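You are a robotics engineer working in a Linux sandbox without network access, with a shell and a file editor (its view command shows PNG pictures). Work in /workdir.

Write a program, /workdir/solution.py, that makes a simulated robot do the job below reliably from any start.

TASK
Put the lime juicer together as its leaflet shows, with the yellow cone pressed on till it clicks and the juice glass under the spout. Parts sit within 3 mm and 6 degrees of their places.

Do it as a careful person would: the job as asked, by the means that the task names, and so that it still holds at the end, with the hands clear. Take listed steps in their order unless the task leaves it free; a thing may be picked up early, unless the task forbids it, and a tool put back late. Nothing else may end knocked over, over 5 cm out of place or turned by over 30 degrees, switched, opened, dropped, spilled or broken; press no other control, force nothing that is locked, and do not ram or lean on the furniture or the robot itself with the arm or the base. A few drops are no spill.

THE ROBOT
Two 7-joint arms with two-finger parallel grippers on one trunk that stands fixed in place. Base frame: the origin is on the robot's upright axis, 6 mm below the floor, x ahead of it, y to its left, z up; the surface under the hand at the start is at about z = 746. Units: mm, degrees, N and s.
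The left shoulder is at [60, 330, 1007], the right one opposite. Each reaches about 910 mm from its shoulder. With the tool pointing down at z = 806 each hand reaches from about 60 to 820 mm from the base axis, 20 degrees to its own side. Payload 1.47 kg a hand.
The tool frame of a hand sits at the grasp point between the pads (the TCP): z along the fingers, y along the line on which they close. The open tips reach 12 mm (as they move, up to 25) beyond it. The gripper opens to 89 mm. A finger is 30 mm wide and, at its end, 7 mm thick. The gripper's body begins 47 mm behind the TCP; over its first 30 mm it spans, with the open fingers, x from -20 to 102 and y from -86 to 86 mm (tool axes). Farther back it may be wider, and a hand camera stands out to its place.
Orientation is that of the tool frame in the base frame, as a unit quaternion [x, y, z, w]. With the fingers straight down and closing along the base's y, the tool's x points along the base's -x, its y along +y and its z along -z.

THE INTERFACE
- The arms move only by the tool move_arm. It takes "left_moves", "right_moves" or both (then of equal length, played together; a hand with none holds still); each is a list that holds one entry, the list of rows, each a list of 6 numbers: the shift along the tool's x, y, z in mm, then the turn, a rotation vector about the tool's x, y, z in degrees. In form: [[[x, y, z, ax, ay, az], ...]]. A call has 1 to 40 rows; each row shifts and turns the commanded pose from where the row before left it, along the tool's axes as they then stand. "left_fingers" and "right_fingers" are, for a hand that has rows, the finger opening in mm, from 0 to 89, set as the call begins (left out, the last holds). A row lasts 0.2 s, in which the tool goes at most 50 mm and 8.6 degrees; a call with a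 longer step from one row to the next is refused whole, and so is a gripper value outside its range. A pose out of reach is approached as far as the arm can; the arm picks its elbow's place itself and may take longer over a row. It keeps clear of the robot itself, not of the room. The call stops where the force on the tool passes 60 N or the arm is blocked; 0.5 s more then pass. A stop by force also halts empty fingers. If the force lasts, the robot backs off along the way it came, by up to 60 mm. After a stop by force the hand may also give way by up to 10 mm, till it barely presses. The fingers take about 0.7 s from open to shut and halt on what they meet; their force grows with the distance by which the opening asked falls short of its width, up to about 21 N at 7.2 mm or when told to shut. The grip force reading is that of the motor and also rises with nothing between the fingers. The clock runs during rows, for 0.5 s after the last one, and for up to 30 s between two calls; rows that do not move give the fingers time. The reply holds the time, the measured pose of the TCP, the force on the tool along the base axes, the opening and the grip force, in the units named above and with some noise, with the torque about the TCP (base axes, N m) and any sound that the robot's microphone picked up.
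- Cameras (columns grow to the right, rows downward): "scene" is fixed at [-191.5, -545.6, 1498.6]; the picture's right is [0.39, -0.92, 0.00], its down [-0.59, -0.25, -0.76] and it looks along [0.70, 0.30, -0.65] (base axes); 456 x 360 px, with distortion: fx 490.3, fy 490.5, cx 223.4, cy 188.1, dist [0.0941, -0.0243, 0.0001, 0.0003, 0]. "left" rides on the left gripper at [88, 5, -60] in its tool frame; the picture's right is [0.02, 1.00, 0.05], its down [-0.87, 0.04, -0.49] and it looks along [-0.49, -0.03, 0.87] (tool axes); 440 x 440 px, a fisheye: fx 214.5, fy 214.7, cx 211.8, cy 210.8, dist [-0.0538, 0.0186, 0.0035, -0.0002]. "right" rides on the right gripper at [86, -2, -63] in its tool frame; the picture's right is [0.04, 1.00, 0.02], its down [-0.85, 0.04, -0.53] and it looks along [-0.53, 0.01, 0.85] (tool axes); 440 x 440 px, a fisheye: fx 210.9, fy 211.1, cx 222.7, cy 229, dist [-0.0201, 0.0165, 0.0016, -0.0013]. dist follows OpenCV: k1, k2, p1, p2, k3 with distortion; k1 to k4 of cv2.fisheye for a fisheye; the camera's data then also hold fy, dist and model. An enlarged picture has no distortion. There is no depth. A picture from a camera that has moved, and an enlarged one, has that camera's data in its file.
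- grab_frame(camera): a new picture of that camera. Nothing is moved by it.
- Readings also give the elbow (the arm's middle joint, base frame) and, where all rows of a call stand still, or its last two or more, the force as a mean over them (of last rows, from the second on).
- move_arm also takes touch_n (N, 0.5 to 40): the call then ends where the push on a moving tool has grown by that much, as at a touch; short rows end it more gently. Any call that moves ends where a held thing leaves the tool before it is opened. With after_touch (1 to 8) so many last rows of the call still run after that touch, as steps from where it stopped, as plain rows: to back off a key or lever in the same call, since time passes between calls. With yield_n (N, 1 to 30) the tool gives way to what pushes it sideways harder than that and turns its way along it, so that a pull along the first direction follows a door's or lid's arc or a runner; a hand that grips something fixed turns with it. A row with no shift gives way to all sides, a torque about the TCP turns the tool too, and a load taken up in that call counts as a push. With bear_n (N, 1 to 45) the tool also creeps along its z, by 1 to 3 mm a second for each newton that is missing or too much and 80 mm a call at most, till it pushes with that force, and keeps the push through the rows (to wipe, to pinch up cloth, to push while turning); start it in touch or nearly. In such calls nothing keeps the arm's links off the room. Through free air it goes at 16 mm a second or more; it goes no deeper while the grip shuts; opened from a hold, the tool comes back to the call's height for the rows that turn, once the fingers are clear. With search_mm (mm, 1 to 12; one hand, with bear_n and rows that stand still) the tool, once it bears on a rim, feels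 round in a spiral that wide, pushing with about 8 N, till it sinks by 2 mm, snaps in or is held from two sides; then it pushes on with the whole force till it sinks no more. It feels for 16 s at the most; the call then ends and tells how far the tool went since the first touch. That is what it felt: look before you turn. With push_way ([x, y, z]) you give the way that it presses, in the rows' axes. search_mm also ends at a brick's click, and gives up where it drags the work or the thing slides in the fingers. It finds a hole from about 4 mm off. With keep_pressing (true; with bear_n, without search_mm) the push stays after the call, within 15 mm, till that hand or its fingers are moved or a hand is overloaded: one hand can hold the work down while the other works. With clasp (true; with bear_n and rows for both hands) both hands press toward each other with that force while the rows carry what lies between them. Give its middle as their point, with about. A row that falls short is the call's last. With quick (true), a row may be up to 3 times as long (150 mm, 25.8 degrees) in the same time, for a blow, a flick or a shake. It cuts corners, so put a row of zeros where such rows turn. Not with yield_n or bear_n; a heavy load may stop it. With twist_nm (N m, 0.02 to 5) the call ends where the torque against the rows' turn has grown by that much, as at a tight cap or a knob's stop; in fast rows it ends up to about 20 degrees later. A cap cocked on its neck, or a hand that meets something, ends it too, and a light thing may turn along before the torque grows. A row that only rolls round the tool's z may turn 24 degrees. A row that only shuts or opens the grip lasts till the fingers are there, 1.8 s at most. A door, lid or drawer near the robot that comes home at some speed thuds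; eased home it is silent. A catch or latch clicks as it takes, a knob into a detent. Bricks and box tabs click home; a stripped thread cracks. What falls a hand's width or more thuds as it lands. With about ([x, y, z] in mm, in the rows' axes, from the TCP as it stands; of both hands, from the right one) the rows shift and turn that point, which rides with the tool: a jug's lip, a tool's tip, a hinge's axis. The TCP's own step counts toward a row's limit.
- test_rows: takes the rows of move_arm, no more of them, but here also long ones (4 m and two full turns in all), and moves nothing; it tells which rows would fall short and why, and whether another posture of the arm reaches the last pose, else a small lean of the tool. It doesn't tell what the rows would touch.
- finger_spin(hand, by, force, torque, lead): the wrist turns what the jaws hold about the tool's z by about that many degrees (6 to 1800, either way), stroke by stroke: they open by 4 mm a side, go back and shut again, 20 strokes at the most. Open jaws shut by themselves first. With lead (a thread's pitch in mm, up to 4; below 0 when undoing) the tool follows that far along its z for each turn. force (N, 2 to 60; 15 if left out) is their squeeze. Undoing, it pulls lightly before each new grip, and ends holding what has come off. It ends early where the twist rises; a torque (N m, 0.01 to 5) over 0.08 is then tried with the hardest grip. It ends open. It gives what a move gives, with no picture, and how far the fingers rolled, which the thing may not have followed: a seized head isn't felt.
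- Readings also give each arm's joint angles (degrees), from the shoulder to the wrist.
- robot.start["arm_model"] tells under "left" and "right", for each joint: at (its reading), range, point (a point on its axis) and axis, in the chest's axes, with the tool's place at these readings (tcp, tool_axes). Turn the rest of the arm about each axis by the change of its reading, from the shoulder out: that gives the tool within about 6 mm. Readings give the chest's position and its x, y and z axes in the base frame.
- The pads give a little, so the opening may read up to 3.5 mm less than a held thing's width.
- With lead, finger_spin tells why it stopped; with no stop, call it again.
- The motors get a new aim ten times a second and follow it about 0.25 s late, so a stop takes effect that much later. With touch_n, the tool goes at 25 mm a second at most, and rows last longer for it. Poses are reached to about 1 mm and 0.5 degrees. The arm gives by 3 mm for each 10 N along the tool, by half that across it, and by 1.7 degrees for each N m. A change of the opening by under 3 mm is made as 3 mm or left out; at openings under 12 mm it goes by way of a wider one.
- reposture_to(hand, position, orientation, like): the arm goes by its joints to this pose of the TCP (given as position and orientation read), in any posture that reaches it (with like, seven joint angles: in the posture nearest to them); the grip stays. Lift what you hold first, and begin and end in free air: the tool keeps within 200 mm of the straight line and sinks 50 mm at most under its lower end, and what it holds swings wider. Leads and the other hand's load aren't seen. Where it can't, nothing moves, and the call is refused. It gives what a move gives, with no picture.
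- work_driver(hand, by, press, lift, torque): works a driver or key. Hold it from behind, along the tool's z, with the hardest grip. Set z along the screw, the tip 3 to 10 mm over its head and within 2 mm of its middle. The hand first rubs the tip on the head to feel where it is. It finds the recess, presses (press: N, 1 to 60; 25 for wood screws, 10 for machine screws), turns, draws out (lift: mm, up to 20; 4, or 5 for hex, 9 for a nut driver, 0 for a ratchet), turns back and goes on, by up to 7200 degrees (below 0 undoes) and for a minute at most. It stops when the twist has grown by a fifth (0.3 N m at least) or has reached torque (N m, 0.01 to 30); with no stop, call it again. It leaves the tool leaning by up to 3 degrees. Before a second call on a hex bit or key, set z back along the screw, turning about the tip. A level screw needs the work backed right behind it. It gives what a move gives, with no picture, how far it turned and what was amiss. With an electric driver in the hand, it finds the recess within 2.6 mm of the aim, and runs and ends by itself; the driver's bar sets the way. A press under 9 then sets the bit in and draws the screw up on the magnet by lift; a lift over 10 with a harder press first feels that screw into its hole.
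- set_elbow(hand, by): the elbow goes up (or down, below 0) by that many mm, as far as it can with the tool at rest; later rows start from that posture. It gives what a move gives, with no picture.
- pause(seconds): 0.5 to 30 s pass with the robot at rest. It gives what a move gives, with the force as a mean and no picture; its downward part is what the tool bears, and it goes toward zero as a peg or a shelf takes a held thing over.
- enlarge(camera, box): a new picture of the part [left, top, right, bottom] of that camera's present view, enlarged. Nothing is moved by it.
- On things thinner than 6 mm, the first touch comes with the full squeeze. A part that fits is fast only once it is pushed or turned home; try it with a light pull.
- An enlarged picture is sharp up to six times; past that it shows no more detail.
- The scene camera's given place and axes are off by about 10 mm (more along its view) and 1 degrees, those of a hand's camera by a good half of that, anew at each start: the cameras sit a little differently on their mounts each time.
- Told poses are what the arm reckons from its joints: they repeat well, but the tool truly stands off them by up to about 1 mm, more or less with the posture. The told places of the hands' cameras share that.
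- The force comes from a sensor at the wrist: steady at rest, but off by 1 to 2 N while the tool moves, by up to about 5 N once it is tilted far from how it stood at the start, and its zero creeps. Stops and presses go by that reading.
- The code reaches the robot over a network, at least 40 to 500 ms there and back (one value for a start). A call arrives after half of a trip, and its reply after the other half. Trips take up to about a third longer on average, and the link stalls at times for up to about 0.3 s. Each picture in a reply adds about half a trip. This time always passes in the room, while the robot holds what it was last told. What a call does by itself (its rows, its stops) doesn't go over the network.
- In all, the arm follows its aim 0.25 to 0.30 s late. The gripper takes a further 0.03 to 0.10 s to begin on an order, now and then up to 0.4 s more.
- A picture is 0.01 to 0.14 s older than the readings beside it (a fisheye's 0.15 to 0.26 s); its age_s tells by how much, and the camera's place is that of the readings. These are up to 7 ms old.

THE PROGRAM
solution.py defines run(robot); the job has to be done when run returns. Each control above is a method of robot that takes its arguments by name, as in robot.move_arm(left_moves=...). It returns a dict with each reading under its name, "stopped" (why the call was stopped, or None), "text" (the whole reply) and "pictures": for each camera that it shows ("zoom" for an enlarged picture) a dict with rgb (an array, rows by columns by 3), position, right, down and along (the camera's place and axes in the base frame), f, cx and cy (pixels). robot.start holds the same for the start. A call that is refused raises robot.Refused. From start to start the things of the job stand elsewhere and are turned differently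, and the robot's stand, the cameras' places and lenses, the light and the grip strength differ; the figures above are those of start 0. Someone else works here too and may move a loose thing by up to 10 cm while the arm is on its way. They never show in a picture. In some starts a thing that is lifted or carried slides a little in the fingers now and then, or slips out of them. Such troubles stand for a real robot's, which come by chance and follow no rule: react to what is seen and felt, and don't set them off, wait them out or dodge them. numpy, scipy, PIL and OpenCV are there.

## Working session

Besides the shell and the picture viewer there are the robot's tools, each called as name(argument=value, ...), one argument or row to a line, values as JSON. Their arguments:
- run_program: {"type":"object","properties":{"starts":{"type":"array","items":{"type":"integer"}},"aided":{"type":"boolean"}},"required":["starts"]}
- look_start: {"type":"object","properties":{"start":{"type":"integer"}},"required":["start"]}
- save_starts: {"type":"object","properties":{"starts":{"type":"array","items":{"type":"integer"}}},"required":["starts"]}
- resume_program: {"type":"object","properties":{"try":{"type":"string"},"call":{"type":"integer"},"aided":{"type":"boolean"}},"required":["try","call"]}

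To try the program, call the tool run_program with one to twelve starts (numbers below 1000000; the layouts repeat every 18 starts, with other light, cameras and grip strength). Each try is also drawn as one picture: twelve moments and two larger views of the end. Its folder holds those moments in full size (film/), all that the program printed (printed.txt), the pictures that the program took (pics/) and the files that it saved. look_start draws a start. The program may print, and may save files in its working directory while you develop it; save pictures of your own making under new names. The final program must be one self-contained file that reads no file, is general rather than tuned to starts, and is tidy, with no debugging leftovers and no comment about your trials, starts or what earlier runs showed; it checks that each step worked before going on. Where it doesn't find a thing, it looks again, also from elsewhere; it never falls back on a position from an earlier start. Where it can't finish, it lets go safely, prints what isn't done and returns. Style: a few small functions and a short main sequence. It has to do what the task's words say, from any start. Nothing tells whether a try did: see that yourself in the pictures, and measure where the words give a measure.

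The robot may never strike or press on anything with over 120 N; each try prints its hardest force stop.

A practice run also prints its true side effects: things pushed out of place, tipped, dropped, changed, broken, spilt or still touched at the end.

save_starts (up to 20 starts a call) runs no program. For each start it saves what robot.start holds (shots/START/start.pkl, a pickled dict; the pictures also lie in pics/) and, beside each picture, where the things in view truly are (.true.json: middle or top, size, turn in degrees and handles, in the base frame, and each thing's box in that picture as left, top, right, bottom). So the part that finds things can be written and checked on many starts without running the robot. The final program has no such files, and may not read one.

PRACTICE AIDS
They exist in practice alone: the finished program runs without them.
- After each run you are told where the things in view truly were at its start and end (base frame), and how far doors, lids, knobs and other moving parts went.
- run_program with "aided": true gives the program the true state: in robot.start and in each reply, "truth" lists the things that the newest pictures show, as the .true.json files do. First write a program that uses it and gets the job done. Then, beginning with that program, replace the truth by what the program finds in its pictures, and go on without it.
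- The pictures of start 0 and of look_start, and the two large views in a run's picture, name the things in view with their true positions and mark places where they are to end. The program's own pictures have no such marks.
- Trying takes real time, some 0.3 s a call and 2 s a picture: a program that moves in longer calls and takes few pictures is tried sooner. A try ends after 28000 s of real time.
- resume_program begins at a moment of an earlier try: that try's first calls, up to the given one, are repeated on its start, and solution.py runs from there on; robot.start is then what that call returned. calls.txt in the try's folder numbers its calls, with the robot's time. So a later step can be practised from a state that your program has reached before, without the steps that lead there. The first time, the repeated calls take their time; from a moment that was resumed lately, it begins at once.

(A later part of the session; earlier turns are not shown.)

```bash
cd /workdir && cat build.sh && wc -l src/* dev/z_dev.py && cat src/a_vision.py
```

```text
#!/bin/bash
cd /workdir; if [ "$1" = final ]; then cat src/a_vision.py src/b_arm.py src/c_task.py > solution.py; else cat src/a_vision.py src/b_arm.py src/c_task.py dev/z_dev.py > solution.py; fi
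cat src/a_vision.py src/b_arm.py src/c_task.py > dev/sol.py; python3 -m py_compile solution.py
  393 src/a_vision.py
  139 src/b_arm.py
  335 src/c_task.py
   72 dev/z_dev.py
  939 total
"""Puts the lime juicer together in the order of its leaflet.

Every part is known by its outline. The hand cameras find it by matching that outline to their
pictures: on the board, again in the fingers, and once more in its seat. Units: mm, degrees, N.
"""
from dataclasses import dataclass
from functools import cached_property
from itertools import product

import cv2
import numpy as np
from numpy.linalg import inv, norm
from scipy.spatial.transform import Rotation


class Trouble(Exception):
    """A step did not work."""


# ---------------------------------------------------------------- poses (4 x 4 matrices)

def pose(x=0, y=0, z=0, rx=0, ry=0, rz=0):
    T = np.eye(4)
    T[:3, :3] = cv2.Rodrigues(np.radians([rx, ry, rz]))[0]
    T[:3, 3] = x, y, z
    return T


def six(T):
    """The shift and rotation vector of a pose."""
    return np.r_[T[:3, 3], Rotation.from_matrix(T[:3, :3]).as_rotvec(degrees=True)]


def apply(T, points):
    return points @ T[..., :3, :3].swapaxes(-1, -2) + T[..., None, :3, 3]


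def wrap(angle, period=360):
    return (angle + period / 2) % period - period / 2


def heading(T):
    return np.degrees(np.arctan2(T[1, 0], T[0, 0]))


def tilt(T):
    return np.degrees(np.arccos(np.clip(T[2, 2], -1, 1)))


def span(reach, step):
    return np.arange(-(reach // step), reach // step + 1) * step


def shifted(T, xs, ys):
    """Copies of a pose on a level grid round it."""
    copies = np.tile(T, (len(xs) * len(ys), 1, 1))
    copies[:, :2, 3] += list(product(xs, ys))
    return copies


# ---------------------------------------------------------------- the parts

def ring(r, z, x=0):
    """Edge points of a level circle: rows of place and direction."""
    a = np.linspace(0, 2 * np.pi, int(16 + r), endpoint=False)
    return np.c_[x + r * np.cos(a), r * np.sin(a), 0 * a + z, -np.sin(a), np.cos(a), 0 * a]


def line(a, b, n):
    way = np.subtract(b, a)
    return np.c_[a + (np.arange(n)[:, None] + .5) / n * way, np.tile(way / norm(way), (n, 1))]


def rectangle(x, y, z, n):
    corners = [(x, y, z), (-x, y, z), (-x, -y, z), (x, -y, z)]
    return [line(corners[k - 1], corners[k], n) for k in range(4)]


@dataclass(eq=False)
class Part:
    """A part in its own axes: z up from the middle of its foot, x toward the drip tray."""
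    name: str
    section: list             # outline (radius, z) of its round body
    rings: list               # circular edges (radius, z) that show in pictures
    patch: tuple              # a circle (radius, z) that lies within its colour
    hue: float = None         # None: white, metal or clear
    marks: tuple = ()         # edges that show how it is turned
    period: float = 0         # turn after which it fits again; 0: it fits any way round
    clear: bool = False
    annex: tuple = (0, 0, 0)  # what stands out of its round body: x, radius, height
    width: float = 0          # grip: the opening,
    tips: float = 0           # the height of the finger tips,
    aside: float = 0          # and the distance from its axis
    seat: tuple = (0, 0)      # its place (x, z) in the juicer
    entry: float = 0          # how far over its seat it meets the parts below
    drop: float = 0           # how far over its seat the finger tips come to rest
    size = 1.0                # common scale of the whole set, measured at the start

    @property
    def radius(self):
        return max(r for r, _ in self.section) * self.size

    @property
    def height(self):
        return max(z for _, z in self.section) * self.size

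    @cached_property
    def raster(self):
        return cv2.fillPoly(np.zeros((640, 400), np.uint8),
                            [np.int32(np.multiply(self.section, 5) + (0, 5))], 1)

    def holds(self, points):
        """Which of these points (own axes) lie in its opaque body."""
        p = points * (5 / self.size)
        row = np.clip(p[..., 2] + 5, 0, 639).astype(int)
        column = np.minimum(np.hypot(p[..., 0], p[..., 1]), 399).astype(int)
        return (self.raster[row, column] > 0) & (not self.clear)

    def edges(self, eye, marks=True):
        """The edge points that show from a place, the flanks of its walls among them."""
        rows = [ring(*circle) for circle in self.rings] + list(self.marks if marks else ())
        x, y, z = eye / self.size
        for (r0, z0), (r1, z1) in zip(self.section, self.section[1:]):
            if z1 - z0 > 10 and abs(r1 - r0) < .2 * (z1 - z0):
                cosine = (r0 + (z - z0) * (r1 - r0) / (z1 - z0)) / max(np.hypot(x, y), 1e-6)
                for side in (1, -1) if abs(cosine) < .95 else ():
                    a = np.arctan2(y, x) + side * np.arccos(cosine)
                    c, s = np.cos(a), np.sin(a)
                    rows.append(line((r0 * c, r0 * s, z0), (r1 * c, r1 * s, z1), int(4 + (z1 - z0) / 5)))
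        rows = np.vstack(rows) * self.size
        return rows[~self.holds(sight_lines(rows[:, :3], eye, 130)).any(1)]

    def paint(self, eye):
        """Points that show its colour, and points beside it that don't."""
        beside = np.vstack([ring(self.radius + 7, z)[::2, :3] for z in (0, self.patch[1])])
        return ring(*self.patch)[:, :3] * self.size, beside[~self.holds(sight_lines(beside, eye, 130)).any(1)]


class Board(Part):
    def paint(self, eye):
        """The pale table round the dark board, and the board's own border."""
        return [np.vstack([side for d in inset for side in rectangle(158 - d, 311 - d, 0, 6)])[:, :3] * self.size
                for inset in ((-10, -25), (8, 20))]


def sight_lines(points, eye, length):
    way = (eye - points) / norm(eye - points, axis=1)[:, None]
    return points[:, None] + np.arange(1.5, length, 2)[:, None] * way[:, None]


TRAY = 96.45
BOARD = Board('draining board', [(0, 0)], [], (0, 0), marks=rectangle(158, 311, 0, 25), period=180, clear=True)
BASE = Part('juicer base', [(0, 0), (57.05, 0), (57.05, 120.3), (52.1, 120.3), (52.1, 113.25), (0, 113.25)],
            [(57.05, 120.3), (52.1, 120.3), (57.3, 89), (57.3, 83.6)], (45, 115), period=360, annex=(92, 54, 13),
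            marks=[ring(30.5, 12.9, TRAY), line((134.8, -25, 12.9), (134.8, 25, 12.9), 16),
                   *[line((62, y, 12.9), (118, y, 12.9), 16) for y in (39.3, -39.3)],
                   *rectangle(4.55, 4.55, 113.25, 4)])
CUP = Part('drip cup', [(0, 0), (29.25, 0), (29.25, 15.6), (26.2, 15.6), (26.2, 4), (0, 4)],
           [(29.25, 15.4), (26.2, 15.5), (29.25, .5)], (23, 13), hue=86,
           width=58, tips=9, seat=(TRAY, 5.9), entry=7, drop=2.5)
GRID = Part('drip grid', [(0, 0), (25.2, 0), (25.2, 14), (0, 14)], [(25.2, 14), (25.2, 0)], (22.5, 14), period=180,
            marks=[line((4.94 * k + d, -half, 14), (4.94 * k + d, half, 14), 5) for d in (.8, -.8)
                   for k, half in zip(range(-3, 4), (14, 18, 20, 20, 20, 18, 14))],
            width=50.4, tips=8.5, seat=(TRAY, 9.9), entry=12, drop=5)
GLASS = Part('juice glass', [(0, 0), (20, 0), (25.4, 68.7), (0, 68.7)],
             [(25.4, 68.5), (23, 68.5), (20, 0), (18.6, 8.6)], (14, 10), clear=True,
             width=50, tips=45, seat=(TRAY, 23.7))
SPINDLE = Part('drive spindle', [(0, 0), (3.9, 0), (3.9, 7), (3.9, 13.3), (7, 13.3), (7.9, 14.2), (7.9, 45.3), (7, 46.4),
                                 (4.4, 46.4), (4.4, 58), (3, 60.3), (0, 60.3)],
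               [(7.9, 14.2), (7.5, 46), (3, 60.3)], (4, 32), hue=0, period=90,
               marks=[*rectangle(3.95, 3.95, 0, 10),
                      *[line((x, y, 1), (x, y, 8), 4) for x, y in product((3.95, -3.95), repeat=2)]],
               width=15.8, tips=24, seat=(0, 99.9), entry=13.5)
BOWL = Part('juice bowl', [(8.8, 0), (51, 0), (51, 8), (61, 15.5), (61, 39.5), (57.6, 39.5), (57.6, 19), (48, 9.8),
                           (48, 3), (13.6, 3), (13.6, 19.8), (8.8, 19.8)],
            [(61, 39.5), (57.6, 39.5), (61, 15.5), (48, 9.8), (13.5, 19.8), (8.8, 19.8)], (52, 35),
            period=360, annex=(78, 18, 10),
            marks=[line((92, -8, 2.3), (92, 8, 2.3), 8),
                   *[line((64, y, 9.5), (89, y, 9.5), 12) for y in (9.3, 7.4, -7.4, -9.3)]],
            width=26.6, tips=6, seat=(0, 113.3), entry=47)
SIEVE = Part('pulp sieve', [(10.3, 0), (56.5, 0), (56.5, 14.8), (60.8, 14.8), (60.8, 29.8), (57.7, 29.8), (57.7, 18),
                            (53.5, 18), (53.5, 4), (10.3, 4)],
             [(60.8, 29.8), (57.7, 29.8), (60.8, 14.8), (10.3, 4)], (52, 26), hue=86,
             width=4.9, tips=20, aside=58.35, seat=(0, 138.2), entry=22)
SMALL_CONE = Part('yellow cone', [(0, 0), (28.6, 0), (28.6, 3.2), (20, 3.2), (20, 16), (16, 27), (10, 35), (4, 38.5), (0, 38.5)],
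                  [(28.6, 3.2), (28.6, 0), (20, 3.2), (4, 38.5)], (23, 3), hue=45,
                  width=39.8, tips=6, seat=(0, 146.1), entry=15, drop=4)
LARGE_CONE = Part('orange cone', [(0, 0), (28.6, 0), (28.3, 14), (24, 30), (17, 41), (6, 49.4), (0, 49.4)],
                  [(28.6, 0), (6, 49.4)], (23, 8), hue=22,
                  width=56.5, tips=4, seat=(0, 149.3), entry=36)
COVER = Part('dust cover', [(0, 0), (65.2, 0), (65.2, 8), (62, 25), (39, 55.6), (9.1, 55.6), (11.5, 69.5), (10, 71.2), (0, 71.2)],
             [(65.2, 0), (65.2, 8), (39.1, 55.6), (11.5, 69.5), (10, 71.2)], (7, 68), hue=86, clear=True,
             width=23, tips=58, seat=(0, 159.9), entry=39)


# ---------------------------------------------------------------- seeing

class View:
    """One picture of a hand's camera. Its mount is the correction of the camera's told place."""

    def __init__(self, picture, mount, white, blur=1, blockers=()):
        self.picture, self.mount, self.blockers = picture, mount, blockers
        self.told = np.eye(4)
        self.told[:3] = np.transpose([picture[key] for key in ('right', 'down', 'along', 'position')])
        rgb = np.float32(picture['rgb'] / 255 / white)
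        self.hsv = cv2.cvtColor(cv2.GaussianBlur(rgb, (0, 0), 1), cv2.COLOR_RGB2HSV)
        smooth = cv2.GaussianBlur(np.sqrt(rgb), (0, 0), .8)
        gx, gy = cv2.Sobel(smooth, -1, 1, 0) / 8, cv2.Sobel(smooth, -1, 0, 1) / 8
        self.slope = np.dstack([(gx * gx - gy * gy).sum(2), 2 * (gx * gy).sum(2)])
        power = cv2.GaussianBlur((gx * gx + gy * gy).sum(2), (0, 0), blur)
        self.grain = cv2.GaussianBlur(self.slope, (0, 0), blur) / (power + 3 * np.median(power) + 2e-5)[..., None]

    @property
    def camera(self):
        return self.told @ self.mount

    def eye(self, T):
        return (inv(T) @ self.camera)[:3, 3]

    def pixels(self, T, points):
        return project(self.picture, apply(inv(self.camera) @ T, points))

    def outline(self, T, edges):
        """The pixels of edge points, and the directions across the edges there."""
        at = self.pixels(T, edges[:, :3])
        way = self.pixels(T, edges[:, :3] + edges[:, 3:] / 4) - at
        return at, way[..., ::-1] * (-1, 1) / (norm(way, axis=-1)[..., None] + 1e-9)

    def edges(self, part, T, marks=True):
        """The part's edge points that lie in the picture with nothing in front of them."""
        edges = part.edges(self.eye(T), marks)
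        at = self.pixels(T, edges[:, :3])
        shown = ((at > 3) & (at < np.subtract(self.hsv.shape[1::-1], 4))).all(1)
        rays = sight_lines(edges[:, :3], self.eye(T), norm(self.eye(T))) if self.blockers else None
        for blocker, at in self.blockers:
            if blocker is not part:
                shown &= ~blocker.holds(apply(inv(at) @ T, rays)).any(1)
        return edges[shown]

    def tone(self, hue):
        """How well each pixel fits a hue; without one, how pale it is."""
        h, s, v = cv2.split(self.hsv)
        if hue is None:
            return 1.5 * np.log(v * (1 - s) + .05)
        slack = 20 if hue > 60 else 11
        return np.clip(2 - abs(wrap(h - hue)) / slack, 0, 1) * np.clip((s - .2) * 5, 0, 1)


def project(picture, points):
    """The pixels of points given in the camera's axes."""
    x, y, z = points[..., 0], points[..., 1], points[..., 2]
    if picture.get('model') == 'fisheye':
        r = np.sqrt(x * x + y * y) + 1e-9
        angle = np.minimum(np.arctan2(r, z), 1.6)
        gain = angle * np.polyval([*picture['dist'][::-1], 1], angle * angle) / r
    else:
        gain = 1 / np.maximum(z, 1)
    return np.stack([picture['f'] * gain * x + picture['cx'],
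                     picture.get('fy', picture['f']) * gain * y + picture['cy']], -1)


def white_of(picture):
    """A camera's colour cast, from the brighter half of a wide view."""
    pixels = picture['rgb'][60:-60, 60:-60].reshape(-1, 3) + 1.
    pixels = pixels[pixels.sum(1) >= np.median(pixels.sum(1))]
    return np.median(pixels / pixels.mean(1)[:, None], 0)


def sample(image, at):
    return cv2.remap(image, np.float32(at), None, cv2.INTER_LINEAR, borderMode=cv2.BORDER_REPLICATE)


def across(image, at, normal):
    """How strongly an edge with this normal shows at these pixels."""
    value, nx, ny = sample(image, at), normal[..., 0], normal[..., 1]
    return value[..., 0] * (nx * nx - ny * ny) + value[..., 1] * 2 * nx * ny


def scores(view, part, poses, marks=True):
    """How well edges and colour agree with each of some neighbouring poses: 1 at best, 0 by chance."""
    middle = poses[len(poses) // 2]
    edges = view.edges(part, middle, marks)
    if len(edges) < 8:
        return np.zeros(len(poses))
    shape = across(view.grain, *view.outline(poses, edges)).mean(1)
    tone = view.tone(part.hue)
    on, off = (sample(tone, view.pixels(poses, points)).mean(1) for points in part.paint(view.eye(middle)))
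    share = .15 if part.hue is None else .4
    return (1 - share) * shape + share * np.clip(on - off, -1, 1)


def turned(views, part, T):
    """The pose turned about its axis to where the part's marks show best."""
    if not part.period:
        return T
    poses = np.array([T @ pose(rz=a) for a in span(part.period / 2, 1)])
    marks = np.vstack(part.marks) * part.size
    return poses[np.argmax(sum(across(view.grain, *view.outline(poses, marks)).mean(1) for view in views))]


def nearest_edges(view, T, edges, reach):
    """For each edge point the edge in the picture within about reach pixels: place, normal and weight."""
    at, normal = view.outline(T, edges)
    steps = span(2 * reach + 1, 1)
    power = across(view.slope, at[:, None] + steps[:, None] * normal[:, None], normal[:, None])
    g = np.sqrt(np.maximum(power, 0))
    peaks = (g[:, 1:-1] >= g[:, :-2]) & (g[:, 1:-1] > g[:, 2:])
    worth = peaks * g[:, 1:-1] * np.exp(-.5 * (steps[1:-1] / reach) ** 2)
    k, strength = worth.argmax(1) + 1, worth.max(1)
    a, b, c = (g[np.arange(len(k)), k + d] for d in (-1, 0, 1))
    offset = steps[k] + np.clip(.5 * (a - c) / (a - 2 * b + c - 1e-9), -.5, .5)
    return at + offset[:, None] * normal, normal, np.minimum(strength / .02, 1) * (strength > .004)


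def fit(views, part, T, slack, pivot=None, first=None, reaches=(5, 3, 2, 1.3)):
    """Draws the part's edges onto those in the views; gives its pose, a size factor and a change of mount.

    slack holds the errors to be expected: six of the pose (in the pivot's axes, else its own), then
    optionally one of the size and six of the camera's mount. first holds where each view alone shows it.
    """
    slack = np.pad(np.array(slack, float), (0, 13 - len(slack)))
    free = np.diag(slack)[:, slack > 0]
    pivot = T if pivot is None else pivot

    def unpack(x):
        d = free @ x
        return pivot @ pose(*d[:6]) @ inv(pivot) @ T, 1 + d[6], pose(*d[7:])

    def as_seen(x):
        at, size, mount = unpack(x)
        return [view.camera @ inv(view.camera @ mount) @ at @ np.diag([size] * 3 + [1]) for view in views]

    def misfit(x):
        return np.concatenate([((view.pixels(at, e[:, :3]) - aim) * normal).sum(1)
                               for view, at, e, (aim, normal, _) in zip(views, as_seen(x), edges, found)])

    x = np.zeros(free.shape[1])
    for reach in reaches:
        poses = first or as_seen(x)
        edges = [view.edges(part, at) for view, at in zip(views, poses)]
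        if min(map(len, edges)) < 8:
            break
        found = [nearest_edges(view, at, e, reach) for view, at, e in zip(views, poses, edges)]
        strength = np.concatenate([weight for _, _, weight in found])
        J = np.transpose([misfit(x + step) for step in np.eye(len(x)) / 100] - misfit(x)) * 100
        for width in (99 if first else reach, reach, reach / 2, reach / 2):
            r = misfit(x)
            w = strength / (1 + (r / width) ** 2) / reach
            x = x - np.linalg.solve((J.T * w) @ J + np.eye(len(x)), J.T @ (w * r) + x)
        first = None
    return unpack(x)


def spot(view, part, guess, reach=8, depth=0, lean=0):
    """The part's pose near a guess, and its score. It may be off by reach, by depth in height, and lean."""
    ray = (view.camera - guess)[:3, 3]
    poses = np.concatenate([pose(*ray * dz / ray[2]) @ shifted(guess, span(reach, 1.5), span(reach, 1.5))
                            for dz in span(depth, 4)])
    T = poses[scores(view, part, poses, marks=part is BASE).argmax()]
    T = fit([view], part, T, (2, 2, .7 + depth / 3, lean, lean, 3 if part.period > 90 else 0))[0]
    return T, scores(view, part, T[None])[0]


def find_board(views, level):
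    """The draining board: a dark oblong on a paler table."""
    pale, dark = BOARD.paint(None)
    tones = [view.tone(None) for view in views]
    best = []
    for turn in span(90, 4):
        poses = shifted(pose(550, 0, level, rz=turn), span(300, 15), span(600, 15))
        worth = sum(np.clip(sample(tone, view.pixels(poses, pale)) - sample(tone, view.pixels(poses, dark)),
                            -.5, .5).mean(1) for view, tone in zip(views, tones))
        best.append((worth.max(), poses[worth.argmax()]))
    T = max(best, key=lambda entry: entry[0])[1]
    return fit(views, BOARD, T, (15, 15, 5, 0, 0, 4, .01), reaches=(8, 5, 3, 2))[:2]


def candidates(views, part, board, taken):
    """The likeliest poses of a part on the board, clear of the parts already found, the best first."""
    poses, worth = [], []
    for x, y in product(span(130, 65), span(300, 65)):
        tile = board @ shifted(pose(x, y, -7 if part is SPINDLE else 0), span(32, 2.6), span(32, 2.6))
        poses.append(tile)
        worth.append(np.mean([scores(view, part, tile, marks=False) for view in views], 0))
    poses, worth = np.concatenate(poses), np.concatenate(worth)
    for other, T in taken.items():
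        worth[norm(poses[:, :2, 3] - T[:2, 3], axis=1) < other.radius + part.radius - 12] -= .3
    best = []
    for _ in range(3):
        T = poses[worth.argmax()]
        best.append((worth.max(), turned(views, part, T)))
        worth[norm(poses[:, :2, 3] - T[:2, 3], axis=1) < 30] = -9
    return best
```

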